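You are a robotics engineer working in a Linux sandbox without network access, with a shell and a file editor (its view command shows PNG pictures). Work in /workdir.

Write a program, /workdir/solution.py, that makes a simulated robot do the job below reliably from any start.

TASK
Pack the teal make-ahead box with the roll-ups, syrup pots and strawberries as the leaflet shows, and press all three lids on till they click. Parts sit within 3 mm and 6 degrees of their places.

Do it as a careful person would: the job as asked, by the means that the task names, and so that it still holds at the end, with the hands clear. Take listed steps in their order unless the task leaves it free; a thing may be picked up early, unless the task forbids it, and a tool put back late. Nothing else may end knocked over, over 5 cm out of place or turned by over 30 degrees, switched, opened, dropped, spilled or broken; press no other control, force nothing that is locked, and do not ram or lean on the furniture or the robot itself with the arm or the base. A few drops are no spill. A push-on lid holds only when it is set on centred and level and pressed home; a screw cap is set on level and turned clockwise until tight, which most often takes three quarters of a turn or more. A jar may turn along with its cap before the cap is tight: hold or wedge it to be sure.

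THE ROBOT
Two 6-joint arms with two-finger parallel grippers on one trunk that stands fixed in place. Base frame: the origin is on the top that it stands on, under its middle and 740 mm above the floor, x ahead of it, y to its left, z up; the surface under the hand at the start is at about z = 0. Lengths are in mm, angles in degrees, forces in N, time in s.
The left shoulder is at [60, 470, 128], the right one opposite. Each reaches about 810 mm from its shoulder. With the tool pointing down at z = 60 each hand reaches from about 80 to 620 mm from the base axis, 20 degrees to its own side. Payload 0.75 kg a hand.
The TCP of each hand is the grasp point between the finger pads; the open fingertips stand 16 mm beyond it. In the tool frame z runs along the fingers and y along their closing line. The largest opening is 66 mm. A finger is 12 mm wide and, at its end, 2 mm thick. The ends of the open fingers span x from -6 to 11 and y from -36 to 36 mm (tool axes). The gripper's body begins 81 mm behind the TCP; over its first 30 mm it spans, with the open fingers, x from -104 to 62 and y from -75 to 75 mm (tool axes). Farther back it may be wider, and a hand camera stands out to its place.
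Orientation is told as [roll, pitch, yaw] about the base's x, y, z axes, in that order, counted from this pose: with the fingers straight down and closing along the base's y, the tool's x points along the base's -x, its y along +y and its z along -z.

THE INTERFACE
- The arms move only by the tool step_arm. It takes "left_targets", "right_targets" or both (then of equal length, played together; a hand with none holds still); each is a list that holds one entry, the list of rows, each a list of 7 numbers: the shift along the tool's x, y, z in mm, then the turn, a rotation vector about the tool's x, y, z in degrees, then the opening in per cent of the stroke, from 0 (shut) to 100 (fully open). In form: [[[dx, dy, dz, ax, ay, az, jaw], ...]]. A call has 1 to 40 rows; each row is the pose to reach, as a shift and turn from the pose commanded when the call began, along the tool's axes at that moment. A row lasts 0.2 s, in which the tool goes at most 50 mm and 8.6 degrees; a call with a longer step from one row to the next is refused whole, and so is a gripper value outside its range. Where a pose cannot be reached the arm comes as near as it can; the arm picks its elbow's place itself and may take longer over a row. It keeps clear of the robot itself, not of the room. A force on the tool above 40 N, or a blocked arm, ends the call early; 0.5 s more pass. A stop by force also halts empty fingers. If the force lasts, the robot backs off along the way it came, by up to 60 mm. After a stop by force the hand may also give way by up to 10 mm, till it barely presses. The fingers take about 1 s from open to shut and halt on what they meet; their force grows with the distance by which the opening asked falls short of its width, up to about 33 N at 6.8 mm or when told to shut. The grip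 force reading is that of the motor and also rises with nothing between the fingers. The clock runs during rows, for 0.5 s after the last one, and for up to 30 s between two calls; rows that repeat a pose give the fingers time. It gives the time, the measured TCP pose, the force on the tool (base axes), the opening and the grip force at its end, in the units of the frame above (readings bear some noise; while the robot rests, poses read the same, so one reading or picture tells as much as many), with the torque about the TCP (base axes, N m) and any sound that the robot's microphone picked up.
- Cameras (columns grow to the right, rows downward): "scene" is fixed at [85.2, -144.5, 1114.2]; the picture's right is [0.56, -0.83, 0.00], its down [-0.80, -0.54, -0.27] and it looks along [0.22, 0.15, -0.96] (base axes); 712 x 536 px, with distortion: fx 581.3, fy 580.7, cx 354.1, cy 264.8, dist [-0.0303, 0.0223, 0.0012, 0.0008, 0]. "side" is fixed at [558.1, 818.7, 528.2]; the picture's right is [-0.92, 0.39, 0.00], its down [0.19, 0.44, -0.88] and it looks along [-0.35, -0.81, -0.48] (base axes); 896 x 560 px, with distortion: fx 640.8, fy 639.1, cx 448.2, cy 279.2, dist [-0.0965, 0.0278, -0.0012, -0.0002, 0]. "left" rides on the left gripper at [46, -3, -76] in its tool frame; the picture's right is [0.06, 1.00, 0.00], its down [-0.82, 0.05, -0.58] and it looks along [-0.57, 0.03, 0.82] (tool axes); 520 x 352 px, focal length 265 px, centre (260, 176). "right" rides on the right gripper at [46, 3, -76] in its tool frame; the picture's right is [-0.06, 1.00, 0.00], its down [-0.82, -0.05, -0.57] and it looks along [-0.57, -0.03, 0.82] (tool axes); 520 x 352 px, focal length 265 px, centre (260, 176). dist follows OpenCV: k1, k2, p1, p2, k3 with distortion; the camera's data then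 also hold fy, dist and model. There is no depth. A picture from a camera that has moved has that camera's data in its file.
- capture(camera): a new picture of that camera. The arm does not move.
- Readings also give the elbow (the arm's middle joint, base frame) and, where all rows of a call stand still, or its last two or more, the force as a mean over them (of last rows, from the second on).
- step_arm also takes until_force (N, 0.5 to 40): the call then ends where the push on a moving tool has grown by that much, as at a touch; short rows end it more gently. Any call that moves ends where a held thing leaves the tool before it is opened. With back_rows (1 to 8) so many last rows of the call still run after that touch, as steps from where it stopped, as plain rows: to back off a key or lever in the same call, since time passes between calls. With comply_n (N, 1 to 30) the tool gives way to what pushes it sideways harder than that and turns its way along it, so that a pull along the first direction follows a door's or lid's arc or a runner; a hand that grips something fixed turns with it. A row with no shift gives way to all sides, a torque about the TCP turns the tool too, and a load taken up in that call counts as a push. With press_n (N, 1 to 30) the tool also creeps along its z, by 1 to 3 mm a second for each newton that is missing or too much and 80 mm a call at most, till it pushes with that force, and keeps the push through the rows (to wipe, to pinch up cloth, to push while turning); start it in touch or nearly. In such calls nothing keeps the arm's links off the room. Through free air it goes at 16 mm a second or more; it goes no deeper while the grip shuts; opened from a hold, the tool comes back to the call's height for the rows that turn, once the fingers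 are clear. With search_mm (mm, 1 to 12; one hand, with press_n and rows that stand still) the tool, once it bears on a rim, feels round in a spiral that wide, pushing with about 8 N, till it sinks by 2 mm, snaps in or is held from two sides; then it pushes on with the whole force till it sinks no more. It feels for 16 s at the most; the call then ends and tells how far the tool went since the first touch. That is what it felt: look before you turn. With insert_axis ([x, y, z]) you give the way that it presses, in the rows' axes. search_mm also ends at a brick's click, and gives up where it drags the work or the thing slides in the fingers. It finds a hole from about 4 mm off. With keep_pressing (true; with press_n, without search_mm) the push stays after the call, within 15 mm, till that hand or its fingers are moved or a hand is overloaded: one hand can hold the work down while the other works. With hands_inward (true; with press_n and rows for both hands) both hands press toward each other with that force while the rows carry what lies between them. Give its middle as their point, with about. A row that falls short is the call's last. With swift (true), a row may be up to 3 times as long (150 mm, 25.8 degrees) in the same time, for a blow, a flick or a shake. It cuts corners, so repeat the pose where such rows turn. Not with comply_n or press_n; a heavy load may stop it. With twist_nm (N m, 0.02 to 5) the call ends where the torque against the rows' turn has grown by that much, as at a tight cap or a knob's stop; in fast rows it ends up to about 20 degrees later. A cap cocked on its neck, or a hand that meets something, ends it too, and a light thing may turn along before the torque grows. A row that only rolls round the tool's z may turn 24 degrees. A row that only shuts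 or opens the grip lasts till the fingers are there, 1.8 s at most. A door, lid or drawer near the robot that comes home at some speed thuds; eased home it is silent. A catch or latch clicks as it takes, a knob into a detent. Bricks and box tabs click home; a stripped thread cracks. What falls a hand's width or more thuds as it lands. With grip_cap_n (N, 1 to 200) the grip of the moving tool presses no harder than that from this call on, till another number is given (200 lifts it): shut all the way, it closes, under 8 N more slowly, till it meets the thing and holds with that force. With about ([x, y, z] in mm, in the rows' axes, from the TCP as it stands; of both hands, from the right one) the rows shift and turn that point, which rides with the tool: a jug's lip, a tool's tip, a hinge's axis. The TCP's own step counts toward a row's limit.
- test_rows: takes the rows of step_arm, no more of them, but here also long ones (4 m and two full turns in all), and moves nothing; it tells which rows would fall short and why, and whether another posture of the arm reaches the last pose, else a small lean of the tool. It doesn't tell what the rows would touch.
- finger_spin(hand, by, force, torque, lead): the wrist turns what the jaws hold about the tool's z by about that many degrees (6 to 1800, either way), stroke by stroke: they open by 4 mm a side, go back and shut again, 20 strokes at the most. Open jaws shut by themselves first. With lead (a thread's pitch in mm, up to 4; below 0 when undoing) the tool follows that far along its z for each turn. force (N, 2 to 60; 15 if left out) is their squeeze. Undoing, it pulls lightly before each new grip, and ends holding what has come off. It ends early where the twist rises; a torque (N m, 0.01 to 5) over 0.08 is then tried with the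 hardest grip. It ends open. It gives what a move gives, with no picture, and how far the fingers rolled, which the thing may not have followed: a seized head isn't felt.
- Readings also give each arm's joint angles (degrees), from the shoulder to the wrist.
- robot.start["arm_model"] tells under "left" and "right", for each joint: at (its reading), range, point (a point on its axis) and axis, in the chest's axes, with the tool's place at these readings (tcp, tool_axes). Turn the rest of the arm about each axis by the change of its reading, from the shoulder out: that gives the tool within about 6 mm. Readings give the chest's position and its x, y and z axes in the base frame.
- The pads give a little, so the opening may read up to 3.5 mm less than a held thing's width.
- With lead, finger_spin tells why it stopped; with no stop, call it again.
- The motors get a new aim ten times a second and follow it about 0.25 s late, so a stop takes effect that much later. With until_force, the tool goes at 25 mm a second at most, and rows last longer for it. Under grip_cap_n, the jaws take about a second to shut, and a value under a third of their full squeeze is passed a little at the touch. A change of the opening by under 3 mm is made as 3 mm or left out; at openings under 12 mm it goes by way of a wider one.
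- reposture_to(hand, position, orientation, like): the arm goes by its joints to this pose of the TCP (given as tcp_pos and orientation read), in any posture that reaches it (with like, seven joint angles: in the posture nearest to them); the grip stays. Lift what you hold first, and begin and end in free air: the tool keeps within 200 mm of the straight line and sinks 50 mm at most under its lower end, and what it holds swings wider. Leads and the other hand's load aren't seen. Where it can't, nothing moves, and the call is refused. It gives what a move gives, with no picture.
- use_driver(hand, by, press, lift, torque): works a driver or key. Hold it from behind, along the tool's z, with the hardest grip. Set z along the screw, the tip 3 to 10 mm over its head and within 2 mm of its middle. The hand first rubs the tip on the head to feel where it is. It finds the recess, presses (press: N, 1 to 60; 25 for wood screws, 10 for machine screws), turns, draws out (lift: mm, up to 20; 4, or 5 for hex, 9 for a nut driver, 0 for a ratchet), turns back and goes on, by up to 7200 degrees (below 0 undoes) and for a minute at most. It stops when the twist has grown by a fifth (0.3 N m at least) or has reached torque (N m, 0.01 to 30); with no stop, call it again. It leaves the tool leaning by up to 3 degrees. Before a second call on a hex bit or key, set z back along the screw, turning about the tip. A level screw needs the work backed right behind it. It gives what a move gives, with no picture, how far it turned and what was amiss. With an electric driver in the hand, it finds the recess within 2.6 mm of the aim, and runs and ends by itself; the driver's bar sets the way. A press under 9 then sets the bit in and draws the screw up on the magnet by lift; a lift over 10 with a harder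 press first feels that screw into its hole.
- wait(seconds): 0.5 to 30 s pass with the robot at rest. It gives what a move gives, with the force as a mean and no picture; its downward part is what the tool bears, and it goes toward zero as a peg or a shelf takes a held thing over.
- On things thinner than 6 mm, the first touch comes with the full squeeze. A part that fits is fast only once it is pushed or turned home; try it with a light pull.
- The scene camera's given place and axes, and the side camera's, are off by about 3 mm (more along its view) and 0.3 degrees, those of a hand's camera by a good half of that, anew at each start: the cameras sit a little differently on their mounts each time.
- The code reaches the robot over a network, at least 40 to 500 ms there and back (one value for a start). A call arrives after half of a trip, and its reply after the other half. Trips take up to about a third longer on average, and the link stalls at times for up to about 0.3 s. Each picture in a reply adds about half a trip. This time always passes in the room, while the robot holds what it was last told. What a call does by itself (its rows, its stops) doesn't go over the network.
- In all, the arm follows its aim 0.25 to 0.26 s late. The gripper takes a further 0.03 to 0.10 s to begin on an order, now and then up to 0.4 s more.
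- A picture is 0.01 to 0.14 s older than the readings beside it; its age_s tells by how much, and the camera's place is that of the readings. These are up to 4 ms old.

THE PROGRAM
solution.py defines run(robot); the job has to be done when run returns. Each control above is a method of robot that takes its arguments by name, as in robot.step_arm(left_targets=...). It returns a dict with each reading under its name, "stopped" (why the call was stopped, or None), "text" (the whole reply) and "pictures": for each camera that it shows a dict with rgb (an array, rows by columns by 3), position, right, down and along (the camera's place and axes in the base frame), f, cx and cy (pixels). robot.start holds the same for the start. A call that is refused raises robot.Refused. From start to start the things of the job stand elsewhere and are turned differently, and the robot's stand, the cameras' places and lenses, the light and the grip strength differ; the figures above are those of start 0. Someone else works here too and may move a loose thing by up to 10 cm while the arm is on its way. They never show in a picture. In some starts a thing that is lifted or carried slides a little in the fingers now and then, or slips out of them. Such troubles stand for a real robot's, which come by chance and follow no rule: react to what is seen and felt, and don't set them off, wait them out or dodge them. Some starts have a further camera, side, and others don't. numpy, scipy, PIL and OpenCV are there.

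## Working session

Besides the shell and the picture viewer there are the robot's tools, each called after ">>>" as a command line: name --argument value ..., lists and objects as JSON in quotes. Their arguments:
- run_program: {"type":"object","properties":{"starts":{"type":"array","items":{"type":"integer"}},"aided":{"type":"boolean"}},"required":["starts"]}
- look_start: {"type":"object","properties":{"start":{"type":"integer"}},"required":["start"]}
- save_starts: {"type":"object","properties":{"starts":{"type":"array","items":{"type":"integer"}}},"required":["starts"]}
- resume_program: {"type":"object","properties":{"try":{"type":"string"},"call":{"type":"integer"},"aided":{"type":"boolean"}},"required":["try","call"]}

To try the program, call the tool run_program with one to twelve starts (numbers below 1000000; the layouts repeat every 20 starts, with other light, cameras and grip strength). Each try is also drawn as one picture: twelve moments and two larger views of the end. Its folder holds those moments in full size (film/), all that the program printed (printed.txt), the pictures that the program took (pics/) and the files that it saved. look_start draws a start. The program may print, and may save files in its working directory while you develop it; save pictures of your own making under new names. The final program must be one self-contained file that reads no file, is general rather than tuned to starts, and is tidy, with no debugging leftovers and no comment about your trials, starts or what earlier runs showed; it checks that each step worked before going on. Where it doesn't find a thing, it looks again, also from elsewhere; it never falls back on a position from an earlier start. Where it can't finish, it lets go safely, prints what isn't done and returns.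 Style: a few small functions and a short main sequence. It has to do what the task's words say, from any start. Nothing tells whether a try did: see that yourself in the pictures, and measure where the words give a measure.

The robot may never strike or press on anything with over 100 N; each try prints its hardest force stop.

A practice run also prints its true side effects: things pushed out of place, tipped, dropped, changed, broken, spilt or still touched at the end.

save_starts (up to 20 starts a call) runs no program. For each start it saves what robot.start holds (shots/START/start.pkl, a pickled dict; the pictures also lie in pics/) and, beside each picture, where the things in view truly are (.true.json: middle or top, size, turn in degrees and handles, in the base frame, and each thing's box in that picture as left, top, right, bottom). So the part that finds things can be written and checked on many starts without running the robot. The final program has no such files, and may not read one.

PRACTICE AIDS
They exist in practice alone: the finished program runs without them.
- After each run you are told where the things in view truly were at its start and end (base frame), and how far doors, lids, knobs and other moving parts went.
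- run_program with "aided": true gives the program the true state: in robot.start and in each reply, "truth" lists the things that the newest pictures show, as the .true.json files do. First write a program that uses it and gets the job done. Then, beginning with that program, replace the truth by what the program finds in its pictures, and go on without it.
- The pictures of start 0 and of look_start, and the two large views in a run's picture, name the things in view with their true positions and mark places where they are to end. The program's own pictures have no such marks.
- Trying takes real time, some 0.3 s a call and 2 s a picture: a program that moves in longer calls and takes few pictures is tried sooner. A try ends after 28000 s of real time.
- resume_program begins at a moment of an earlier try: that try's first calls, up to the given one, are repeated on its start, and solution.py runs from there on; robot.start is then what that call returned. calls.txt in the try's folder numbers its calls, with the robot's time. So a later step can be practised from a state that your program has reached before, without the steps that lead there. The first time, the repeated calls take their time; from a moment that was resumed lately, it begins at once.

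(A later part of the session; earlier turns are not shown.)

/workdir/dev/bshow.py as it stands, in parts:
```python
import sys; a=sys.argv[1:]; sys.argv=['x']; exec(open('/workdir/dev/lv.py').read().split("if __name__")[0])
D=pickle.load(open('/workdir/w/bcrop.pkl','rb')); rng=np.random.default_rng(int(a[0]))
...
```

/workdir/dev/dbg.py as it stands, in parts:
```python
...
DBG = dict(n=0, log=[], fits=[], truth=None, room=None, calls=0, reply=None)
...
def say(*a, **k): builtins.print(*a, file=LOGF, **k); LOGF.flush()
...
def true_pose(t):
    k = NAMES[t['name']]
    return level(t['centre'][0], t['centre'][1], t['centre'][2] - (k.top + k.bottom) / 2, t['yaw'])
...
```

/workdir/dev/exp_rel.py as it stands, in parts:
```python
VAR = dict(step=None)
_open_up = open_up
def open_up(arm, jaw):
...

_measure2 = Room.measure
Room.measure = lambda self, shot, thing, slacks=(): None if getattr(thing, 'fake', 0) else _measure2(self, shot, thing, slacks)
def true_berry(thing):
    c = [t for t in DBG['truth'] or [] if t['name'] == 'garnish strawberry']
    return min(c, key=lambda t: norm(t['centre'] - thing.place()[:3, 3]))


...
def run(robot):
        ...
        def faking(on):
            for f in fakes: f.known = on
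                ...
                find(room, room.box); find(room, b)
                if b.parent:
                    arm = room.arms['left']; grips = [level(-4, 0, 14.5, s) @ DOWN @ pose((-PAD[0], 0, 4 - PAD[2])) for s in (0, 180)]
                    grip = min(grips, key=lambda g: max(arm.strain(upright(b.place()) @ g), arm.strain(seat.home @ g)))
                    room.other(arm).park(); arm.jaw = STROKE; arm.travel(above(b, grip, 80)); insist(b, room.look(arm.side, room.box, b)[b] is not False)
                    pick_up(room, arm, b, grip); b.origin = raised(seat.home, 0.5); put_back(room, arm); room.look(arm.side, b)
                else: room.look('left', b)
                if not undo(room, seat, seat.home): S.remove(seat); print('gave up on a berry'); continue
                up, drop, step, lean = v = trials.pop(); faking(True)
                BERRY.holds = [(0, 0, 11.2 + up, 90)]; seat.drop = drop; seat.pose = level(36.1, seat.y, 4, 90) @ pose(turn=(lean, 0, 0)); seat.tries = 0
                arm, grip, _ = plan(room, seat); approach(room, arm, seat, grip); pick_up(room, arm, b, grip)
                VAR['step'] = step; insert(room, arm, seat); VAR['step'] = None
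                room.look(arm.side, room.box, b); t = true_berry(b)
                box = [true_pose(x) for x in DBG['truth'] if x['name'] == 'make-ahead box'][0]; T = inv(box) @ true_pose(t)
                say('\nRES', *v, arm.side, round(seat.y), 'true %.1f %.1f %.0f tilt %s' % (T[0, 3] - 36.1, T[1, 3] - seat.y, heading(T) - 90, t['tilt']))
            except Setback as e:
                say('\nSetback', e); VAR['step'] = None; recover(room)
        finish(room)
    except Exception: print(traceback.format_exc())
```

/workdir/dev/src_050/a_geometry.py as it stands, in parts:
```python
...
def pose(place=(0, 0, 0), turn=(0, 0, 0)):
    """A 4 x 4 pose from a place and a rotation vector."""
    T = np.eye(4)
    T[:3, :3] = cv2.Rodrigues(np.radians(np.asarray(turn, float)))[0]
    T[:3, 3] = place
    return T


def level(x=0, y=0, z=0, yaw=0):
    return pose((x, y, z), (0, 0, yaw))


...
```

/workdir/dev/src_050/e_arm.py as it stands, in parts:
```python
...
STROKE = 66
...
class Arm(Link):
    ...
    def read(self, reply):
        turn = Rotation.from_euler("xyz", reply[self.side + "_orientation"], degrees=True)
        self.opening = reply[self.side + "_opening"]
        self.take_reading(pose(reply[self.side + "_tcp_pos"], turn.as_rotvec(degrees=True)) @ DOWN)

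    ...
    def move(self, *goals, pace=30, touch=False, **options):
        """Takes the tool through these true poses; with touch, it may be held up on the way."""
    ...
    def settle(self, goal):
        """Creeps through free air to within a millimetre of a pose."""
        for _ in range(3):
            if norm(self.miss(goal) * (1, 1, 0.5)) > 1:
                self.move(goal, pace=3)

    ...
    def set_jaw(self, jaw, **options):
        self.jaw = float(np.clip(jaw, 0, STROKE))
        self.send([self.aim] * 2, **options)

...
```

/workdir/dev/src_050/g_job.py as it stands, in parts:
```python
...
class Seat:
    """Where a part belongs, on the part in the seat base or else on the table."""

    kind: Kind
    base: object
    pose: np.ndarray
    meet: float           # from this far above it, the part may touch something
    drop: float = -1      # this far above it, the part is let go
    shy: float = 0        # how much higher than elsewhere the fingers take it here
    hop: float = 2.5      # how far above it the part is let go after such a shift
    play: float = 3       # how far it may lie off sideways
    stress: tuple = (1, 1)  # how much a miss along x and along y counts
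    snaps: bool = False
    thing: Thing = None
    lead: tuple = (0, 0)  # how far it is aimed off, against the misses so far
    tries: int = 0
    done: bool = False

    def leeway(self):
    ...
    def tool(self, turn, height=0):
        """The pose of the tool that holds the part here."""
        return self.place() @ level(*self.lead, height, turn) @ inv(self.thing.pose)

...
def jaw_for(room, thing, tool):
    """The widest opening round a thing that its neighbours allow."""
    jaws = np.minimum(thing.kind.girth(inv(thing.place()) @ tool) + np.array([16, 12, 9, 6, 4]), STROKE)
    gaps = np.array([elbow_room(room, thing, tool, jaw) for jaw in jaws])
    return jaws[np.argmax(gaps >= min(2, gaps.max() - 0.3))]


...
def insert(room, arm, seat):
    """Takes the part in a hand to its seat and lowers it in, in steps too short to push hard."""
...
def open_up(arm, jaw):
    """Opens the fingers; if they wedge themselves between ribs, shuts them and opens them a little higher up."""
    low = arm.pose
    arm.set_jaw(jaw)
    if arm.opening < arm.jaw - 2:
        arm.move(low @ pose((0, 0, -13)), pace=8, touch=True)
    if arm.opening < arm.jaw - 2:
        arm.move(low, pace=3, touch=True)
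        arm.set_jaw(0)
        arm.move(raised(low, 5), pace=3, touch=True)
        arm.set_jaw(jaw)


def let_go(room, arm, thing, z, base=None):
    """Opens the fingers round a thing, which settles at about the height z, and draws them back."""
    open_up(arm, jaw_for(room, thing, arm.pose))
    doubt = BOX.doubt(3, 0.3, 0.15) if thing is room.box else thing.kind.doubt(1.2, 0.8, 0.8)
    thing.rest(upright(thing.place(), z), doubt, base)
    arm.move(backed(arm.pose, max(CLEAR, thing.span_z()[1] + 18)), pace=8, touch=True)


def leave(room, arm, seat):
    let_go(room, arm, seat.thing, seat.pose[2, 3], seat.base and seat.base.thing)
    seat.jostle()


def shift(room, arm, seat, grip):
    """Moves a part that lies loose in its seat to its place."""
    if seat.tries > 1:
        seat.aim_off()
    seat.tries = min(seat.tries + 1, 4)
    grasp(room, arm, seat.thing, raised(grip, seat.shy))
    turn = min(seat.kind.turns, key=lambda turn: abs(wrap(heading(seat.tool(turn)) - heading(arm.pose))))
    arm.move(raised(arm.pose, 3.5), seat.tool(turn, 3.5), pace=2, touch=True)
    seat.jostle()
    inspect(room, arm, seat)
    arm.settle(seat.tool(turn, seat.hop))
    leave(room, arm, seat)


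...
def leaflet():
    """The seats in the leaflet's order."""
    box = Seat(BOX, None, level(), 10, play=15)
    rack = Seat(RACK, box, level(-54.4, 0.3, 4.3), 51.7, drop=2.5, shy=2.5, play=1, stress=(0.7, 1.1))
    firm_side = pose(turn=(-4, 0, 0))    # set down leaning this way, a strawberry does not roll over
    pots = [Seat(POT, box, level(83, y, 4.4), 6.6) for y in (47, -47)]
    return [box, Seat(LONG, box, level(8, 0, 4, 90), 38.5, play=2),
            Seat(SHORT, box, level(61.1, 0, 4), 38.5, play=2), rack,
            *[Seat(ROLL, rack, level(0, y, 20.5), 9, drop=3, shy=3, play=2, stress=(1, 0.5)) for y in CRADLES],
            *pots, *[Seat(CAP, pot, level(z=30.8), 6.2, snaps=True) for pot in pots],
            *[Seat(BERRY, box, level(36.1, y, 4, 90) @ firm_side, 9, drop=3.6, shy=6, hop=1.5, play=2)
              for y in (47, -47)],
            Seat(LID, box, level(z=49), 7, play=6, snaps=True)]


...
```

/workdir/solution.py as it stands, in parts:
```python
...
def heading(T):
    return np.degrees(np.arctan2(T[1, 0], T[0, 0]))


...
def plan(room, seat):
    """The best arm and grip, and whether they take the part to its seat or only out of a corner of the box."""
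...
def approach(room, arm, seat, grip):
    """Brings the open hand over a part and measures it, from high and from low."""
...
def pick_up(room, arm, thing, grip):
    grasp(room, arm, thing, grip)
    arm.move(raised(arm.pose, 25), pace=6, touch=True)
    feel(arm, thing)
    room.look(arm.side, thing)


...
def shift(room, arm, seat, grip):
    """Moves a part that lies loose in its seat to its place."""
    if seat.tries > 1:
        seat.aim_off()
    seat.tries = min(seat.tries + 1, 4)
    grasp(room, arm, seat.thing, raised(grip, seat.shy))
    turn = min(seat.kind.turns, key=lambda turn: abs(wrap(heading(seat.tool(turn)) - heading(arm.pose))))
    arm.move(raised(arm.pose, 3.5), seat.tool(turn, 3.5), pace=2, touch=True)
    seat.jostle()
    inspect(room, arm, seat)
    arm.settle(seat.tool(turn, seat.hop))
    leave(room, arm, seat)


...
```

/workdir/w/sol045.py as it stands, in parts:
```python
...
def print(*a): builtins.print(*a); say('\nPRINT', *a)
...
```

```bash
cd /workdir; cat > dev/relg.py <<'E'
import sys,glob,re
for pat in sys.argv[1:]:
  for f in sorted(glob.glob(f'/workdir/runs/{pat}*/trace.txt')):
    L=open(f).read().split('\n'); out=[]
    for i,l in enumerate(L):
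        if l.startswith('-- let_go strawberry box'):
            held=[x for x in L[:i] if x.startswith('  #')][-1]
            g=lambda x:re.search(r' ([-\d.]+) \|.*o([\d.]+) F.* g([\d.]+)',x).groups()
            pend='z%s o%s g%s'%g(held)+' > '+' '.join('%s/%s'%g(x)[1:] for x in L[i+1:i+4] if x.startswith('  #'))
        if l.startswith('RES') and l.split()[3]!='None': print(f.split('/')[-2],pend,l[4:])
E
python3 dev/relg.py 052 | sort -k2,2 | cut -c5-
```

```text
start6 z23.1 o40.2 g5.1 > 40.5/0.1 43.2/0.0 43.2/0.1 0 2 3.2 -4 left 47 true 0.7 -0.6 0 tilt 0
start11 z23.9 o39.8 g5.0 > 42.7/0.0 42.7/0.0 42.7/0.2 0 2 3.2 0 left 47 true 1.1 -0.3 0 tilt 0
start7 z24.2 o40.3 g4.6 > 40.9/0.0 40.9/0.0 40.9/0.0 0 2 3.2 -4 left -47 true -2.3 -0.4 -2 tilt 5
start9 z24.3 o40.7 g5.0 > 43.6/0.1 43.6/0.2 43.6/0.1 0 2 3.2 0 left -47 true -2.4 5.6 2 tilt 20
start10 z24.4 o40.2 g5.5 > 43.2/0.0 43.2/0.1 43.2/0.0 0 2 3.2 0 left 47 true -1.1 0.0 0 tilt 0
start11 z24.4 o39.4 g5.0 > 42.5/0.1 42.5/0.0 42.5/0.0 0 2 3.2 0 left 47 true 0.9 1.0 1 tilt 0
start2 z24.5 o41.2 g3.1 > 42.4/0.1 44.4/0.1 44.4/0.0 0 2 3.2 0 left -47 true 0.3 0.7 0 tilt 0
start7 z24.5 o41.2 g3.2 > 42.2/0.1 44.2/0.1 44.2/0.1 0 2 3.2 0 left -47 true 5.9 0.0 -4 tilt 28
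start10 z24.6 o40.4 g5.2 > 43.4/0.1 43.6/0.6 43.6/0.3 0 2 3.2 -4 left -47 true -7.3 3.5 3 tilt 29
start9 z24.7 o39.6 g4.7 > 42.5/0.2 42.8/0.1 42.8/0.0 0 2 3.2 0 left 47 true 3.1 1.7 3 tilt 0
start1 z24.8 o40.5 g5.4 > 43.2/0.0 43.2/0.0 43.2/0.0 0 2 3.2 -4 left 47 true -1.3 -0.6 -1 tilt 0
start6 z24.9 o41.1 g2.8 > 40.8/0.0 44.4/0.1 44.4/0.1 0 3.6 3.2 -4 left 47 true -0.3 -0.6 1 tilt 0
start10 z25.1 o40.8 g3.6 > 41.6/0.0 43.8/0.1 43.8/0.1 0 2 3.2 -4 left 47 true -1.1 -1.0 -1 tilt 0
start4 z25.3 o40.7 g5.1 > 43.7/0.1 43.7/0.1 43.7/0.1 0 2 3.2 0 left -47 true -0.3 0.4 0 tilt 0
start9 z25.4 o40.7 g5.0 > 40.7/0.0 43.6/0.1 43.6/0.1 0 2 3.2 -4 left 47 true 0.1 -0.4 1 tilt 0
start0 z25.6 o39.1 g4.6 > 42.2/0.0 42.2/0.8 42.2/0.1 0 2 3.2 0 left 47 true -1.1 -2.0 0 tilt 2
start6 z25.6 o40.8 g4.3 > 43.8/0.0 43.8/0.0 43.8/0.2 0 3.6 3.2 0 left -47 true 0.1 0.4 0 tilt 0
start8 z25.7 o40.7 g5.0 > 43.1/0.1 43.5/0.0 43.5/0.1 0 3.6 3.2 0 left -47 true -0.4 -0.8 0 tilt 0
start2 z25.8 o40.4 g4.2 > 42.4/0.1 43.6/0.1 43.6/0.0 0 3.6 3.2 -4 left 47 true 1.6 -0.3 0 tilt 0
start7 z25.8 o39.9 g3.5 > 41.6/0.0 42.9/0.0 42.9/0.0 0 2 3.2 -4 left 47 true 2.3 -1.6 2 tilt 0
start9 z25.8 o40.7 g5.1 > 43.6/0.0 43.6/0.0 43.6/0.0 0 2 3.2 -4 left -47 true -4.2 -1.5 1 tilt 18
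start0 z25.9 o41.1 g3.3 > 44.2/0.1 44.2/0.0 44.2/0.1 0 2 3.2 -4 left -47 true -1.1 0.0 -1 tilt 0
start10 z25.9 o40.8 g4.8 > 43.8/0.0 43.8/0.0 43.8/0.0 0 3.6 3.2 0 left -47 true -0.3 0.6 0 tilt 0
start2 z25.9 o41.2 g2.4 > 44.0/0.0 44.0/0.0 44.0/0.1 0 3.6 3.2 0 left -47 true -0.7 -0.3 0 tilt 0
start8 z26.0 o40.7 g4.4 > 43.3/0.1 43.7/0.0 43.7/0.1 0 2 3.2 -4 left -47 true -1.4 0.2 -2 tilt 0
start6 z26.1 o40.5 g5.2 > 43.5/0.1 43.5/0.2 43.5/0.2 0 2 3.2 -4 left -47 true -11.1 5.0 1 tilt 17
start8 z26.1 o40.5 g5.2 > 43.5/0.1 43.5/0.0 43.5/0.0 0 2 3.2 0 left -47 true -1.4 0.2 -1 tilt 0
start0 z26.3 o40.1 g4.9 > 42.8/0.1 42.8/0.0 42.8/0.0 0 2 3.2 -4 left 47 true 0.9 0.0 1 tilt 0
start10 z26.3 o41.2 g3.8 > 44.2/0.1 44.2/0.1 44.2/0.0 0 3.6 3.2 0 left -47 true -0.1 1.0 0 tilt 0
start8 z26.3 o40.5 g4.6 > 42.4/0.1 43.3/0.0 43.3/0.0 0 2 3.2 -4 left 47 true -1.1 0.0 0 tilt 0
start1 z26.4 o41.1 g3.3 > 42.8/0.0 44.2/0.1 44.2/0.1 0 3.6 3.2 -4 left 47 true 0.5 -1.3 0 tilt 0
start11 z26.4 o41.4 g3.6 > 43.7/0.0 44.5/0.1 44.5/0.1 0 3.6 3.2 0 left -47 true -0.1 0.0 0 tilt 0
start0 z26.6 o41.1 g3.4 > 43.9/0.1 44.2/0.1 44.2/0.0 0 3.6 3.2 -4 left -47 true -1.1 0.0 -1 tilt 0
start4 z26.6 o40.6 g5.1 > 43.6/0.2 43.6/0.1 43.6/0.1 0 3.6 3.2 0 left -47 true -0.9 -0.6 -1 tilt 0
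start2 z26.8 o40.8 g5.2 > 43.6/0.1 43.6/0.0 43.6/0.1 0 3.6 3.2 0 left -47 true 1.3 -0.3 0 tilt 0
start10 z26.9 o40.0 g4.0 > 43.2/0.2 43.2/0.0 43.2/0.6 0 2 3.2 0 left 47 true 0.7 0.4 0 tilt 1
start4 z27.1 o40.2 g3.7 > 43.2/0.1 43.2/0.0 43.2/0.1 0 3.6 3.2 0 left 47 true 0.3 0.6 0 tilt 0
start5 z27.1 o41.4 g3.4 > 44.4/0.0 44.4/0.1 44.4/0.1 0 3.6 3.2 -4 left -47 true 1.7 0.7 1 tilt 0
start11 z27.2 o40.7 g4.2 > 43.6/0.0 43.6/0.1 43.6/0.0 0 2 3.2 -4 left -47 true 0.7 -0.4 0 tilt 0
start11 z27.2 o40.9 g2.6 > 43.7/0.1 43.7/0.0 43.7/0.1 0 3.6 3.2 0 left 47 true 1.1 -0.3 0 tilt 0
start0 z27.4 o40.1 g4.9 > 43.2/0.0 43.2/0.0 43.2/0.1 0 3.6 3.2 -4 left 47 true -0.3 -0.6 -1 tilt 0
start11 z27.4 o40.3 g3.8 > 43.4/0.1 43.4/0.0 43.4/0.1 0 5.2 3.2 0 left 47 true -0.1 0.0 3 tilt 0
start2 z27.4 o40.4 g4.0 > 41.6/0.1 43.6/0.0 43.6/0.2 0 5.2 3.2 -4 left 47 true 0.5 -1.3 0 tilt 0
start0 z27.5 o41.1 g3.3 > 44.2/0.1 44.2/0.0 44.2/0.1 0 3.6 3.2 0 left -47 true -0.1 0.0 -1 tilt 0
start1 z27.6 o40.5 g5.2 > 43.2/0.1 43.5/0.0 43.5/0.1 0 3.6 3.2 0 left 47 true -1.3 -0.6 0 tilt 0
start1 z27.6 o40.5 g5.3 > 43.5/0.0 43.5/0.1 43.5/0.2 0 5.2 3.2 -4 left -47 true 0.1 -0.6 0 tilt 0
start1 z27.7 o41.1 g3.7 > 43.5/0.1 43.9/0.1 43.9/0.0 0 5.2 3.2 0 left 47 true -0.3 -0.6 0 tilt 0
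start9 z27.7 o39.6 g4.6 > 42.8/0.1 42.8/0.0 42.8/0.0 0 5.2 3.2 -4 left 47 true 1.9 0.0 0 tilt 0
start6 z27.9 o40.5 g5.8 > 43.5/0.6 43.5/0.1 43.5/0.1 0 5.2 3.2 -4 left -47 true -1.9 -0.6 0 tilt 0
start9 z27.9 o41.4 g3.1 > 44.3/0.0 44.3/0.0 44.3/0.0 0 5.2 3.2 0 left -47 true -0.3 1.6 0 tilt 0
start2 z28.0 o41.2 g3.6 > 43.2/0.1 44.0/0.0 44.0/0.0 0 5.2 3.2 0 left 47 true -0.5 -1.2 0 tilt 0
start9 z28.0 o41.0 g3.4 > 43.9/0.1 43.9/0.0 43.9/0.1 0 3.6 3.2 0 left -47 true -0.3 0.6 -1 tilt 0
start8 z28.1 o40.1 g5.0 > 43.1/0.2 43.1/0.5 43.1/0.8 0 3.6 3.2 0 left 47 true -2.6 -2.8 4 tilt 7
start0 z28.2 o40.1 g4.4 > 43.2/0.0 43.2/0.0 43.2/0.1 0 3.6 3.2 0 left 47 true -1.1 0.0 1 tilt 0
start8 z28.2 o40.3 g4.7 > 43.1/0.0 43.1/0.0 43.1/0.1 0 3.6 3.2 -4 left 47 true 0.3 0.3 2 tilt 0
start0 z28.3 o40.8 g3.2 > 43.9/0.0 43.9/0.0 43.9/0.1 0 5.2 3.2 -4 left 47 true -2.1 -1.0 1 tilt 0
start10 z28.4 o40.2 g4.6 > 43.2/0.0 43.2/0.0 43.2/0.0 0 5.2 3.2 0 left 47 true -0.3 -0.6 -1 tilt 0
start5 z28.4 o41.1 g3.6 > 44.4/0.0 44.0/0.0 44.0/0.1 0 3.6 3.2 -4 left -47 true -1.4 -0.8 1 tilt 0
start9 z28.5 o41.4 g3.3 > 44.3/0.1 44.3/0.0 44.3/0.1 0 5.2 3.2 0 left -47 true -0.3 0.6 0 tilt 0
start10 z28.6 o40.4 g4.2 > 43.6/0.0 43.6/0.0 43.6/0.1 0 5.2 3.2 0 left 47 true -0.9 -0.4 1 tilt 0
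start9 z28.6 o40.0 g4.9 > 42.8/0.2 42.8/0.1 42.8/0.1 0 5.2 3.2 -4 left 47 true -1.9 -0.4 0 tilt 0
start11 z28.7 o40.7 g3.4 > 43.7/0.1 43.7/0.1 43.7/0.1 0 5.2 3.2 -4 left -47 true -1.4 0.2 0 tilt 0
start1 z28.8 o40.8 g5.1 > 43.9/0.1 43.9/0.1 43.9/0.1 0 5.2 3.2 0 left -47 true 1.1 -0.7 0 tilt 0
start7 z28.8 o40.3 g4.6 > 42.6/0.1 43.6/0.2 43.6/0.0 0 5.2 3.2 0 left 47 true 0.9 0.0 -2 tilt 0
start11 z28.9 o40.7 g5.5 > 43.6/0.1 43.6/0.1 43.6/0.0 0 3.6 3.2 0 left -47 true -0.3 -1.4 -1 tilt 0
start7 z28.9 o40.3 g4.5 > 43.2/0.1 43.6/0.0 43.6/0.1 0 3.6 3.2 0 left 47 true 0.3 -0.7 2 tilt 0
start2 z29.2 o40.8 g4.6 > 43.6/0.0 43.6/0.1 43.6/0.2 0 5.2 3.2 0 left -47 true 0.4 -2.0 -2 tilt 0
start6 z29.2 o40.5 g5.5 > 43.5/0.1 43.5/0.1 43.5/0.0 0 5.2 3.2 0 left -47 true -0.9 0.4 1 tilt 0
start10 z29.3 o40.6 g4.9 > 43.6/0.3 43.6/0.0 43.6/0.0 0 5.2 3.2 0 left -47 true 0.7 -1.4 0 tilt 0
start5 z29.5 o41.4 g3.4 > 44.4/0.1 44.4/0.0 44.4/0.0 0 5.2 3.2 -4 left -47 true -1.3 0.6 0 tilt 0
start5 z29.7 o40.3 g5.2 > 43.3/0.1 43.3/0.1 43.3/0.0 0 5.2 3.2 -4 left 47 true 0.1 0.6 2 tilt 0
start4 z30.1 o40.8 g3.3 > 43.8/0.1 43.8/0.0 43.8/0.1 0 5.2 3.2 0 left 47 true -1.6 1.7 -1 tilt 0
start5 z30.2 o40.3 g5.2 > 43.3/0.0 43.3/0.2 43.3/0.1 0 5.2 3.2 -4 left 47 true -0.1 -2.0 2 tilt 0
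start8 z30.2 o40.5 g5.2 > 43.3/0.1 43.3/0.0 43.3/0.1 0 5.2 3.2 0 left 47 true -0.7 0.3 -1 tilt 0
start1 z30.7 o40.5 g5.7 > 43.5/0.0 43.5/0.0 43.5/0.0 0 5.2 3.2 0 left -47 true 0.1 0.4 0 tilt 0
start11 z31.0 o40.9 g2.6 > 43.7/0.0 43.7/0.0 43.7/0.1 0 5.2 3.2 -4 left 47 true 0.1 -0.4 0 tilt 0
start6 z31.6 o41.1 g3.3 > 44.1/0.1 44.1/0.1 44.1/0.1 0 5.2 3.2 -4 left 47 true -0.3 -1.6 1 tilt 0
```

```bash
cd /workdir; grep -n "^RES\|^Setback\|UNDO" runs/052_start3/trace.txt | cut -c1-120; grep -n "^RES\|^Setback\|UNDO" runs/052_start7/trace.txt | cut -c1-120;  grep -n "^RES\|^Setback\|UNDO" runs/052_start4/trace.txt | cut -c1-120
```

```text
116:RES 0 3.6 None -4 left -47 true -3.1 0.0 1 tilt 18
159:RES 0 3.6 None -4 left 47 true -1.1 -5.0 4 tilt 13
193:UNDO 18 -18 29
213:UNDO 29 29 29
230:UNDO 29 29 29
248:UNDO 29 29 0
294:RES 0 2 None 0 left -47 true 1.1 0.3 -3 tilt 1
299:Setback the strawberry is not where it was
307:Setback the strawberry is not where it was
351:UNDO 39 -39 0
377:Setback the box is not where it was
110:RES 0 2 3.2 0 left -47 true 5.9 0.0 -4 tilt 28
149:RES 0 5.2 3.2 0 left 47 true 0.9 0.0 -2 tilt 0
184:UNDO 39 -39 0
228:RES 0 3.6 None 0 left -47 true 2.1 1.3 -1 tilt 0
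242:Setback stopped in row 9 (left hand): the held thing left the tool; the commanded pose is now the measured one
299:RES 0 5.2 None -4 left -47 true 1.9 0.0 -1 tilt 0
339:UNDO 39 -39 0
384:RES 0 5.2 None -4 left 47 true -4.5 -5.9 8 tilt 29
442:RES 0 2 None 0 left -47 true -0.4 -0.8 -1 tilt 0
476:UNDO 29 29 0
518:RES 0 2 3.2 -4 left 47 true 2.3 -1.6 2 tilt 0
552:UNDO 29 29 29
569:UNDO 29 29 29
586:UNDO 29 29 0
629:RES 0 3.6 None 0 left -47 true 2.6 0.3 -1 tilt 0
683:RES 0 3.6 3.2 0 left 47 true 0.3 -0.7 2 tilt 0
740:RES 0 2 3.2 -4 left -47 true -2.3 -0.4 -2 tilt 5
745:Setback the strawberry is not where it was
752:Setback the left hand falls short
776:Setback the strawberry is not where it was
792:Setback stopped in row 6 (left hand): the force on the tool changed by as much as was asked; the commanded pose now 
804:Setback stopped in row 5 (left hand): the force on the tool changed by as much as was asked; the commanded pose now 
816:Setback stopped in row 5 (left hand): the force on the tool changed by as much as was asked; the commanded pose now 
828:Setback stopped in row 4 (left hand): the force on the tool changed by as much as was asked; the commanded pose now 
840:Setback stopped in row 5 (left hand): the force on the tool changed by as much as was asked; the commanded pose now 
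852:Setback stopped in row 5 (left hand): the force on the tool changed by as much as was asked; the commanded pose now 
864:Setback stopped in row 4 (left hand): the force on the tool changed by as much as was asked; the commanded pose now 
876:Setback stopped in row 5 (left hand): the force on the tool changed by as much as was asked; the commanded pose now 
888:Setback stopped in row 5 (left hand): the force on the tool changed by as much as was asked; the commanded pose now 
900:Setback stopped in row 5 (left hand): the force on the tool changed by as much as was asked; the commanded pose now 
912:Setback stopped in row 5 (left hand): the force on the tool changed by as much as was asked; the commanded pose now 
924:Setback stopped in row 5 (left hand): the force on the tool changed by as much as was asked; the commanded pose now 
936:Setback stopped in row 5 (left hand): the force on the tool changed by as much as was asked; the commanded pose now 
948:Setback stopped in row 5 (left hand): the force on the tool changed by as much as was asked; the commanded pose now 
107:Setback the box is not where it was
118:Setback the right hand falls short
166:RES 0 3.6 None -4 left -47 true 2.9 1.0 0 tilt 0
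211:RES 0 2 None 0 left 47 true 2.7 1.3 0 tilt 0
262:RES 0 3.6 3.2 0 left -47 true -0.9 -0.6 -1 tilt 0
313:RES 0 3.6 None -4 left 47 true 1.7 0.3 -1 tilt 0
365:RES 0 5.2 None -4 left -47 true 0.1 0.4 -1 tilt 0
424:RES 0 2 None 0 left 47 true -8.5 -2.9 6 tilt 29
482:RES 0 2 None 0 left -47 true -0.5 0.1 -1 tilt 0
517:UNDO 29 29 0
558:RES 0 3.6 None 0 left 47 true 1.4 0.1 -1 tilt 0
610:RES 0 5.2 None -4 left -47 true -0.5 1.1 -1 tilt 0
665:RES 0 5.2 None -4 left 47 true -6.7 -2.5 6 tilt 29
724:RES 0 2 None -4 left -47 true -1.3 -0.5 0 tilt 0
758:UNDO 29 29 0
797:RES 0 3.6 3.2 0 left 47 true 0.3 0.6 0 tilt 0
847:RES 0 5.2 None 0 left -47 true -0.3 0.4 -1 tilt 0
901:RES 0 5.2 3.2 0 left 47 true -1.6 1.7 -1 tilt 0
955:RES 0 2 3.2 0 left -47 true -0.3 0.4 0 tilt 0
```

```bash
cd /workdir; sed -n 725,800p runs/052_start7/trace.txt | cut -c1-170; echo ......; sed -n 282,308p runs/052_start3/trace.txt | cut -c1-170;  sed -n 366,378p runs/052_start3/trace.txt | cut -c1-170
```

```text
  #616 t=1220 l (153.8 63.3 32.3 | 87.2 tilt 5.4) o40.6 F[-1.4, 2.3, 0.2] g4.7    miss [-0.5  2.  -1.2] OFF [2.2 9.9 0.1]
  #617 t=1221 l (153.5 63.2 23.9 | 87.2 tilt 5.1) o40.6 F[-1.4, 4.4, 4.3] g4.8    miss [-0.7  2.4 -2.1]
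LOOK 204 #618 left 0.3s: box <1.00/0.76/1 1.00/0.80/0>; strawberry <0.71/0.71/0 0.96/0.96/2> d[-0.4 -3.3 -1.9  0.1  0.4  0.4] ERR(-1.0 -4.6 -1.8|0.6)
LOOK 205 #619 right 0.5s: box <0.95/0.93/0 0.96/0.93/0>; syrup pot ?? <0.41/0.44/0>; strawberry <0.94/0.94/1 0.96/0.96/0> d[0.1 1.6 2.  0.  0.  0.1] OFF [1.1 1.7 1.2]
  #620 t=1224 l (153.7 60.8 23.9 | 86.9 tilt 5.4) o40.3 F[-0.3, -1.4, -0.2] g4.6    miss [-1.1 -1.8 -0.6]
LOOK 206 #621 left 0.3s: box <1.00/0.89/0 1.00/0.92/0>; strawberry <0.87/0.87/0 0.88/0.88/0> ERR(-1.7 -3.0 -0.2|0.8)
LOOK 207 #622 right 0.6s: box <0.95/0.92/0 0.95/0.92/0>; syrup pot ?? <0.41/0.45/0>; strawberry <0.89/0.89/0 0.92/0.92/0> OFF [2.  1.4 0.7]
  #623 t=1226 l (153.7 60.7 24.0 | 86.5 tilt 5.5) o40.6 F[-0.8, -2.8, -1.2] g5.3    miss [-1.4 -1.4 -0.4]
  #624 t=1228 l (153.7 60.7 24.0 | 86.5 tilt 5.6) o40.6 F[-0.5, -3.9, -1.6] g4.7    miss [-1.3 -1.4 -0.4]
  #625 t=1229 l (153.9 60.9 24.2 | 86.5 tilt 5.5) o40.3 F[-1.9, -2.9, -1.2] g4.6    miss [-1.1 -1.3 -0.2]
-- let_go strawberry box left
  #626 t=1230 l (155.5 61.7 25.1 | 87.0 tilt 5.6) o40.9 F[0.0, -2.5, -3.2] g0.0   
  #627 t=1232 l (158.1 64.3 34.8 | 87.2 tilt 5.0) o40.9 F[0.0, -0.2, -6.3] g0.0    miss [ 2.   1.5 -3.2]
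  #628 t=1234 l (163.1 70.5 92.9 | 87.4 tilt 4.6) o40.9 F[0.2, -0.1, -4.7] g0.0    miss [ 2.3  1.5 -3.3]
LOOK 208 #629 left 0.5s: box NO <0.07/0.16/1 0.12/0.19/2>; pot lid NO <0.05/0.06/0>; strawberry NO <0.06/0.06/1>; strawberry NO <0.11/0.11/1 0.09/0.09/0>
RES 0 2 3.2 -4 left -47 true -2.3 -0.4 -2 tilt 5

  #630 t=1239 r (250.5 -490.5 250.4 | -130.0 tilt 0.1) o66.0 F[3.1, 0.0, 1.2] g0.0    miss [ 0.5 -0.5  0.4]
  #631 t=1243 l (248.7 58.3 92.9 | 178.5 tilt 0.2) o41.2 F[-0.2, 1.3, -3.1] g0.1    miss [ 2.3  1.6 -3.1]
LOOK 209 #632 left 0.4s: box NO <0.05/0.12/1 0.14/0.16/3>; short divider NO <0.04/0.05/0>; strawberry NO <0.05/0.05/0 0.07/0.07/0>
Setback the strawberry is not where it was

-- recover
  #633 t=1246 l (246.3 59.6 147.1 | 178.3 tilt 2.4) o41.2 F[0.2, -0.6, -4.2] g0.2   
  #634 t=1247 r (249.5 -490.5 249.5 | -130.1 tilt 0.2) o66.0 F[2.0, -0.3, 1.0] g0.1    miss [-0.5 -0.5 -0.5]
  #635 t=1249 l (169.9 67.1 98.5 | -179.7 tilt 0.5) o41.2 F[5.0, -0.1, 1.2] g0.0    miss [13.8  2.8  2.5]
  #636 t=1250 l (169.7 66.6 98.0 | -179.7 tilt 0.6) o41.2 F[8.8, 1.0, 1.1] g0.0    miss [13.5  2.3  2. ]
Setback the left hand falls short

-- recover
  #637 t=1252 l (161.6 69.6 150.3 | 179.1 tilt 2.1) o44.2 F[6.7, 0.3, -4.5] g0.0   
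  #638 t=1256 l (188.9 146.5 219.0 | 111.0 tilt 6.6) o66.0 F[1.4, -1.9, 0.9] g0.1    miss [-18.5  -7.3   1.4]
  #639 t=1257 l (206.9 153.6 217.8 | 114.2 tilt 6.9) o66.0 F[1.5, -2.2, 1.4] g0.1    miss [-0.5 -0.2  0.2]
LOOK 210 #640 left 4.0s: box NO <0.02/0.04/0>; box lid ERR(-1.7 -3.4 -0.4|0.6); strawberry NO <0.05/0.05/0>; strawberry d[-3.7 -2.6  0.1 -0.  -0.   0. ] ERR(-1.2 -3.0 -7.
  #641 t=1265 l (86.7 138.2 213.9 | -178.6 tilt 6.9) o66.0 F[0.7, 1.0, -0.9] g0.0    miss [-0.1 -0.3  0.8]
LOOK 211 #642 left 3.9s: box NO <0.03/0.05/0>; roll-up NO <0.24/0.25/0>; strawberry NO <0.05/0.05/0>; strawberry d[-5.7  1.3  0.  -0.  -0.  -0.2] ERR(-0.2 1.8 -4.7|-11.3)
  #643 t=1273 l (248.6 490.1 250.6 | 129.9 tilt 0.3) o66.0 F[0.5, -1.0, 0.8] g0.0    miss [-1.4  0.1  0.6]
  #644 t=1278 r (122.3 68.9 162.6 | -76.8 tilt 27.3) o66.0 F[-0.1, -2.8, -0.5] g0.2    miss [-2.9  0.   1.7]
LOOK 212 #645 right 2.7s: box NO <0.07/0.07/1>; strawberry d[-7.3 -4.3  0.   0.   0.  -0.4] ERR(-4.2 10.1 -4.7|-13.2); SOUGHT strawberry (79.8 242.1 1.6 | -108.2 tilt 0.0
LOOK 213 #646 left 0.5s: strawberry NO <0.04/0.04/0 0.05/0.05/0 0.05/0.05/0>
-- approach strawberry left
  #647 t=1285 r (323.1 -135.7 212.3 | -69.9 tilt 31.8) o66.0 F[2.5, 1.7, 0.8] g0.0    miss [1.1 0.6 1.2]
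  #648 t=1288 l (82.3 241.3 136.6 | 161.8 tilt 0.4) o66.0 F[1.2, -0.1, 2.3] g0.0    miss [-0.4  0.2  1.1]
LOOK 214 #649 left 0.4s: box NO <0.04/0.07/0>; strawberry <0.15/0.15/1 0.79/0.79/8> d[10.2  7.6  0.2  0.   0.   1.3] ERR(-0.1 -2.0 -4.5|-11.9)
  #650 t=1290 l (86.0 228.7 96.7 | 163.0 tilt 0.2) o66.0 F[-0.2, -0.8, 1.3] g0.1    miss [-0.8 -0.4  0.7]
LOOK 215 #651 left 0.3s: box NO <0.03/0.06/0>; roll-up ?? <0.43/0.49/0>; strawberry <0.82/0.82/6 0.85/0.85/5> ERR(-0.0 -1.6 -4.5|-11.0)
PRINT gave up on a berry

  #652 t=1295 r (251.5 -490.4 250.8 | -130.2 tilt 0.5) o66.0 F[1.4, -0.2, 0.7] g0.1    miss [ 1.5 -0.4  0.8]
  #653 t=1297 l (155.0 67.9 92.5 | 178.4 tilt 0.6) o66.0 F[0.4, 2.6, 0.0] g0.1    miss [-1.1  3.6 -3.5]
LOOK 216 #654 left 0.4s: box NO <0.04/0.06/0 0.03/0.07/1>; strawberry NO <0.12/0.12/1 0.15/0.15/0>
Setback the strawberry is not where it was

-- recover
  #655 t=1300 l (153.4 67.2 151.1 | 178.2 tilt 1.9) o66.0 F[-0.3, 0.0, -1.9] g0.2   
  #656 t=1304 l (135.7 166.8 218.7 | 103.1 tilt 6.9) o66.0 F[0.1, -2.6, 0.6] g0.0    miss [-0.5 -0.4  1.2]
LOOK 217 #657 left 3.9s: box NO <0.02/0.04/0>; box lid ERR(-1.7 -3.4 -0.5|0.7); strawberry d[-1.9 -6.9  0.1 -0.  -0.  -0.8] ERR(2.3 -3.8 -7.7|2.9); SOUGHT strawberry (195
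  #658 t=1312 l (90.5 136.6 213.9 | -177.9 tilt 7.1) o66.0 F[0.4, 2.9, -1.7] g0.0    miss [ 0.2 -0.4  0.8]
LOOK 218 #659 left 3.6s: box NO <0.03/0.05/1>; roll-up NO <0.16/0.16/1>; strawberry ERR(-0.3 -1.2 -4.1|-11.1); strawberry d[ 1.6 -0.7 -1.1 -0.5 -6.7  1.5] ERR(-6.5 2.7 19
  #660 t=1317 r (249.3 -490.4 250.7 | -129.8 tilt 0.0) o66.0 F[1.6, 0.3, 1.3] g0.1    miss [-0.7 -0.4  0.7]
  #661 t=1320 l (185.4 142.2 95.5 | -117.2 tilt 0.2) o66.0 F[-0.6, -0.6, 1.3] g0.1    miss [-0.6 -0.6 -0.5]
LOOK 219 #662 left 0.6s: box NO <0.04/0.04/0 0.05/0.05/1>; strawberry NO <0.08/0.08/0>; syrup pot ?? <0.40/0.37/0>; strawberry <0.80/0.80/10 0.79/0.79/6> d[  1.2  -5.6 -1
-- grasp strawberry left
  #663 t=1323 l (185.5 143.1 94.5 | -117.0 tilt 0.2) o48.5 F[0.4, -0.1, 0.9] g0.0   
  #664 t=1325 l (192.8 143.2 73.4 | -111.4 tilt 0.3) o48.5 F[-0.9, -1.9, 1.0] g0.0 {'until_force': 15}   miss [-1.3 -0.7  0.7]
LOOK 220 #665 left 0.3s: box NO <0.04/0.04/0>; syrup pot NO <0.33/0.33/0>; strawberry <0.75/0.75/18 0.84/0.84/2> d[-1.5 -1.7 -0.6 -1.2 -1.5  0.9] ERR(2.7 3.1 11.5|15.7)
  #666 t=1327 l (191.2 140.3 62.7 | -110.2 tilt 0.2) o48.5 F[-0.2, -0.7, -0.2] g0.1 {'until_force': 15} stopped in row 6 (left hand): the force on the tool changed by as 
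Setback stopped in row 6 (left hand): the force on the tool changed by as much as was asked; the commanded pose now lies on the row's line, as far along as the tool got

-- recover
  #667 t=1329 l (188.2 142.9 127.1 | -110.5 tilt 0.8) o48.5 F[1.0, 0.0, -1.6] g0.0   
  #668 t=1330 r (249.4 -490.0 249.8 | -129.9 tilt 0.0) o66.0 F[0.1, 0.2, 0.7] g0.1    miss [-0.6  0.  -0.2]
  #669 t=1332 l (193.5 143.5 95.8 | -109.6 tilt 0.3) o65.7 F[-0.3, -0.6, 1.3] g0.0    miss [-1.8  1.4 -0.2]
LOOK 221 #670 left 0.5s: box NO <0.04/0.05/0 0.04/0.05/0>; syrup pot ?? <0.40/0.37/0>; strawberry <0.75/0.75/12 0.92/0.92/1> d[ 2.1  0.3 -0.1 -1.8 -0.6  0. ] ERR(3.2 4.0 
-- grasp strawberry left
  #671 t=1335 l (194.0 144.2 93.4 | -109.3 tilt 0.5) o49.5 F[0.9, -1.2, 0.7] g0.0   
......
  #242 t=494 l (147.3 -31.5 24.3 | 90.5 tilt 2.8) o40.2 F[0.9, -3.1, 3.5] g4.0    miss [ 0.2 -0.5 -1.1]
LOOK 80 #243 left 0.3s: box <1.00/0.76/1 1.00/0.83/0>; strawberry <0.78/0.78/1 0.82/0.82/1>
LOOK 81 #244 right 0.7s: box <0.93/0.90/1 0.94/0.90/0>; strawberry ERR(0.4 -0.8 -0.7|-5.1); syrup pot ?? <0.45/0.46/0>; syrup pot NO <0.31/0.34/0>; strawberry <0.95/0.95/
-- let_go strawberry box left
  #245 t=502 l (146.6 -31.4 24.6 | 90.3 tilt 3.0) o42.2 F[0.8, -3.8, -0.5] g0.0   
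  #246 t=503 l (146.2 -28.8 31.3 | 90.5 tilt 3.0) o42.2 F[0.4, -1.4, -6.2] g0.0    miss [-1.9  2.2 -6.1]
  #247 t=505 l (147.2 -30.5 24.3 | 90.9 tilt 2.8) o42.2 F[-2.1, 1.9, 7.6] g0.0    miss [-0.4  0.6 -0.2]
  #248 t=506 l (147.3 -31.3 24.4 | 90.5 tilt 2.7) o40.6 F[-0.8, -0.6, 5.9] g4.4   
  #249 t=507 l (147.4 -31.0 27.5 | 90.4 tilt 2.7) o40.6 F[1.2, -0.2, -1.9] g4.6    miss [-0.2  0.1 -2. ]
  #250 t=513 l (147.6 -31.1 29.2 | 90.5 tilt 2.7) o44.8 F[0.6, -0.5, -4.7] g0.1   
  #251 t=516 l (148.4 -29.7 90.1 | 90.7 tilt 2.8) o44.8 F[1.0, -1.0, -5.1] g0.0    miss [-2.2  0.9 -5.9]
LOOK 82 #252 left 0.5s: box NO <0.08/0.10/0 0.22/0.19/2>; pot lid NO <0.03/0.03/0>; strawberry NO <0.02/0.02/0>; strawberry NO <0.09/0.09/0 0.07/0.07/0>
RES 0 2 None 0 left -47 true 1.1 0.3 -3 tilt 1

  #253 t=521 r (249.4 -489.6 251.6 | -130.0 tilt 0.2) o66.0 F[0.2, 0.6, -2.1] g0.0    miss [-0.6  0.4  1.6]
  #254 t=526 l (235.8 -28.0 91.1 | 179.1 tilt 0.3) o44.9 F[-0.1, 2.2, -3.3] g0.0    miss [-0.6  1.9 -4.9]
LOOK 83 #255 left 0.4s: box NO <0.05/0.11/0 0.06/0.13/1>; strawberry NO <0.06/0.06/0 0.06/0.06/0>
Setback the strawberry is not where it was

-- recover
  #256 t=529 l (237.8 -28.7 158.6 | 179.4 tilt 0.5) o45.0 F[-1.9, 4.6, -4.8] g0.1   
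  #257 t=530 r (250.3 -490.5 250.6 | -129.8 tilt 0.1) o66.0 F[0.2, 1.3, 1.7] g0.0    miss [ 0.3 -0.5  0.6]
  #258 t=532 l (152.5 -28.9 82.0 | -178.6 tilt 1.7) o65.5 F[1.4, -2.2, 4.8] g0.0    miss [  6.   1. -14.]
  #259 t=533 l (142.6 -31.1 99.6 | 179.6 tilt 0.5) o65.8 F[1.1, -5.0, -0.2] g0.1    miss [-3.9 -1.1  3.6]
LOOK 84 #260 left 0.6s: box NO <0.02/0.07/0 0.53/0.29/18>; strawberry NO <0.02/0.02/0 0.03/0.03/1>
Setback the strawberry is not where it was

LOOK 99 #310 left 0.3s: box NO <0.01/0.01/0>; strawberry <0.87/0.87/1 0.90/0.90/0>
  #311 t=665 l (251.4 261.2 24.0 | 8.0 tilt 3.4) o60.0 F[-0.9, 0.7, 5.0] g0.3 {'until_force': 15}   miss [-0.3  1.  -1.6]
  #312 t=669 l (251.2 264.6 23.2 | 8.6 tilt 2.9) o40.4 F[-1.8, 4.8, 14.4] g4.8 {'grip_cap_n': 5}  
  #313 t=671 l (250.1 265.6 47.3 | 8.6 tilt 2.8) o40.0 F[0.3, -0.8, -2.8] g3.1    miss [-1.1  1.  -0.9]
LOOK 100 #314 left 0.3s: box NO <0.00/0.00/0>; strawberry <0.88/0.88/1 0.90/0.90/1>
-- insert strawberry left
-- carry strawberry left
  #315 t=674 l (250.6 266.6 118.5 | 8.7 tilt 2.8) o40.0 F[-0.2, -0.7, -1.4] g3.1    miss [-0.5  0.5 -1.3]
  #316 t=679 l (240.1 -23.6 117.6 | 90.5 tilt 5.2) o39.8 F[-1.6, 2.8, -1.3] g3.2    miss [-0.8 -0.2 -2.1]
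LOOK 101 #317 left 0.6s: box NO <0.04/0.08/0 0.10/0.10/0>; strawberry <0.79/0.79/0 0.80/0.80/1>
LOOK 102 #318 right 0.7s: box NO <0.03/0.10/0 0.07/0.22/4>; syrup pot NO <0.34/0.39/0>; strawberry <0.82/0.82/0 0.81/0.81/0>
Setback the box is not where it was
```

```bash
cd /workdir; python3 - <<'E'
import sys; sys.path.insert(0,'/workdir/dev'); from ed import *
sub('g','''    hop: float = 2.5      # how far above it the part is let go after such a shift
''','''    widest: float = STROKE  # how far the fingers may open as they let it go
''')
sub('g','''    shy: float = 0        # how much higher than elsewhere the fingers take it here''','''    shy: float = 0        # how much higher than elsewhere the fingers take it here''')
sub('g','''    low = arm.pose
    arm.set_jaw(jaw)
    if arm.opening < arm.jaw - 2:
        arm.move(low @ pose((0, 0, -13)), pace=8, touch=True)
    if arm.opening < arm.jaw - 2:
''','''    low, jaw = arm.pose, max(jaw, arm.opening + 3.2)
    arm.set_jaw(jaw)
    arm.move(low @ pose((0, 0, -13)), pace=4, touch=True)
    if arm.opening < arm.jaw - 1.2:
''')
sub('g','''def let_go(room, arm, thing, z, base=None):''','''def let_go(room, arm, thing, z, base=None, widest=STROKE):''')
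sub('g','''    open_up(arm, jaw_for(room, thing, arm.pose))''','''    open_up(arm, min(jaw_for(room, thing, arm.pose), widest))''')
sub('g','''seat.base and seat.base.thing)
''','''seat.base and seat.base.thing, seat.widest)
''')
sub('g','''    arm.settle(seat.tool(turn, seat.hop))''','''    arm.settle(seat.tool(turn, min(seat.drop, 3.5)))''')
sub('g','''    firm_side = pose(turn=(-4, 0, 0))    # set down leaning this way, a strawberry does not roll over
''','')
sub('g','''level(36.1, y, 4, 90) @ firm_side, 9, drop=3.6, shy=6, hop=1.5, play=2)
              for y in (47, -47)],''','''level(36.1, y, 4, 90), 9, drop=5.2, shy=6, widest=44.2, play=2) for y in (47, -47)],''')
E
grep -n "def let_go" -B14 -A12 dev/src/g_job.py
```

```text
395-
396-
397-def open_up(arm, jaw):
398-    """Opens the fingers; if they wedge themselves between ribs, shuts them and opens them a little higher up."""
399-    low, jaw = arm.pose, max(jaw, arm.opening + 3.2)
400-    arm.set_jaw(jaw)
401-    arm.move(low @ pose((0, 0, -13)), pace=4, touch=True)
402-    if arm.opening < arm.jaw - 1.2:
403-        arm.move(low, pace=3, touch=True)
404-        arm.set_jaw(0)
405-        arm.move(raised(low, 5), pace=3, touch=True)
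406-        arm.set_jaw(jaw)
407-
408-
409:def let_go(room, arm, thing, z, base=None, widest=STROKE):
410-    """Opens the fingers round a thing, which settles at about the height z, and draws them back."""
411-    open_up(arm, min(jaw_for(room, thing, arm.pose), widest))
412-    doubt = BOX.doubt(3, 0.3, 0.15) if thing is room.box else thing.kind.doubt(1.2, 0.8, 0.8)
413-    thing.rest(upright(thing.place(), z), doubt, base)
414-    arm.move(backed(arm.pose, max(CLEAR, thing.span_z()[1] + 18)), pace=8, touch=True)
415-
416-
417-def leave(room, arm, seat):
418-    let_go(room, arm, seat.thing, seat.pose[2, 3], seat.base and seat.base.thing, seat.widest)
419-    seat.jostle()
420-
421-
```

```bash
cd /workdir; python3 - <<'E'
s=open('dev/exp_rel.py').read()
i=s.index("_open_up = open_up"); j=s.index("_measure2")
s=s[:i]+s[j:]
i=s.index("                up, drop, step, lean = v"); j=s.index("            except Setback as e:")
s=s[:i]+'''                drop, hop = trials.pop(); faking(True); off = np.array([rnd.choice((-2.5, 2.5)), rnd.uniform(-1, 1)]) * (rnd.random() < .5)
                seat.drop = drop; seat.pose = level(36.1 + off[0], seat.y + off[1], 4, 90); seat.tries = 0; VAR['hop'] = hop
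                arm, grip, _ = plan(room, seat); approach(room, arm, seat, grip); pick_up(room, arm, b, grip)
                insert(room, arm, seat)
                for what in (drop, 'hop%s' % hop):
                    used = arm; arm, grip, _ = plan(room, seat); approach(room, arm, seat, grip); t = true_berry(b)
                    box = [true_pose(x) for x in DBG['truth'] if x['name'] == 'make-ahead box'][0]; T = inv(box) @ true_pose(t)
                    say('\\nRES', 0, what, 44, 0, used.side, round(seat.y), 'true %.1f %.1f %.0f tilt %s' % (*(T - seat.pose)[:2, 3], heading(T) - 90, t['tilt']))
                    if t['tilt'] > 7 or what != drop: break
                    seat.pose = level(36.1, seat.y, 4, 90); shift(room, arm, seat, grip)
'''+s[j:]
open('dev/exp_rel2.py','w').write(s)
E
cat > dev/exp_t.py <<'E'
LIMIT = 900
def TRIALS(): return [(drop, hop) for drop in (4.6, 5.8) for hop in (2.5, 3.5, 4.8)] * 5
E
cat dev/src/*.py dev/dbg.py dev/exp_rel2.py dev/exp_t.py | sed "s/seat.tool(turn, min(seat.drop, 3.5))/seat.tool(turn, VAR['hop'])/; s/arm.move(raised(arm.pose, 3.5), seat.tool(turn, 3.5)/arm.move(raised(arm.pose, max(3.5, VAR['hop'])), seat.tool(turn, max(3.5, VAR['hop']))/" > solution.py; grep -n "VAR\['hop" solution.py | cut -c1-150; cd w; python3 -c "import sys; sys.path.insert(0,'..'); import solution"
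```

```text
1628:    arm.move(raised(arm.pose, max(3.5, VAR['hop'])), seat.tool(turn, max(3.5, VAR['hop'])), pace=2, touch=True)
1631:    arm.settle(seat.tool(turn, VAR['hop']))
1957:                seat.drop = drop; seat.pose = level(36.1 + off[0], seat.y + off[1], 4, 90); seat.tries = 0; VAR['hop'] = hop
```

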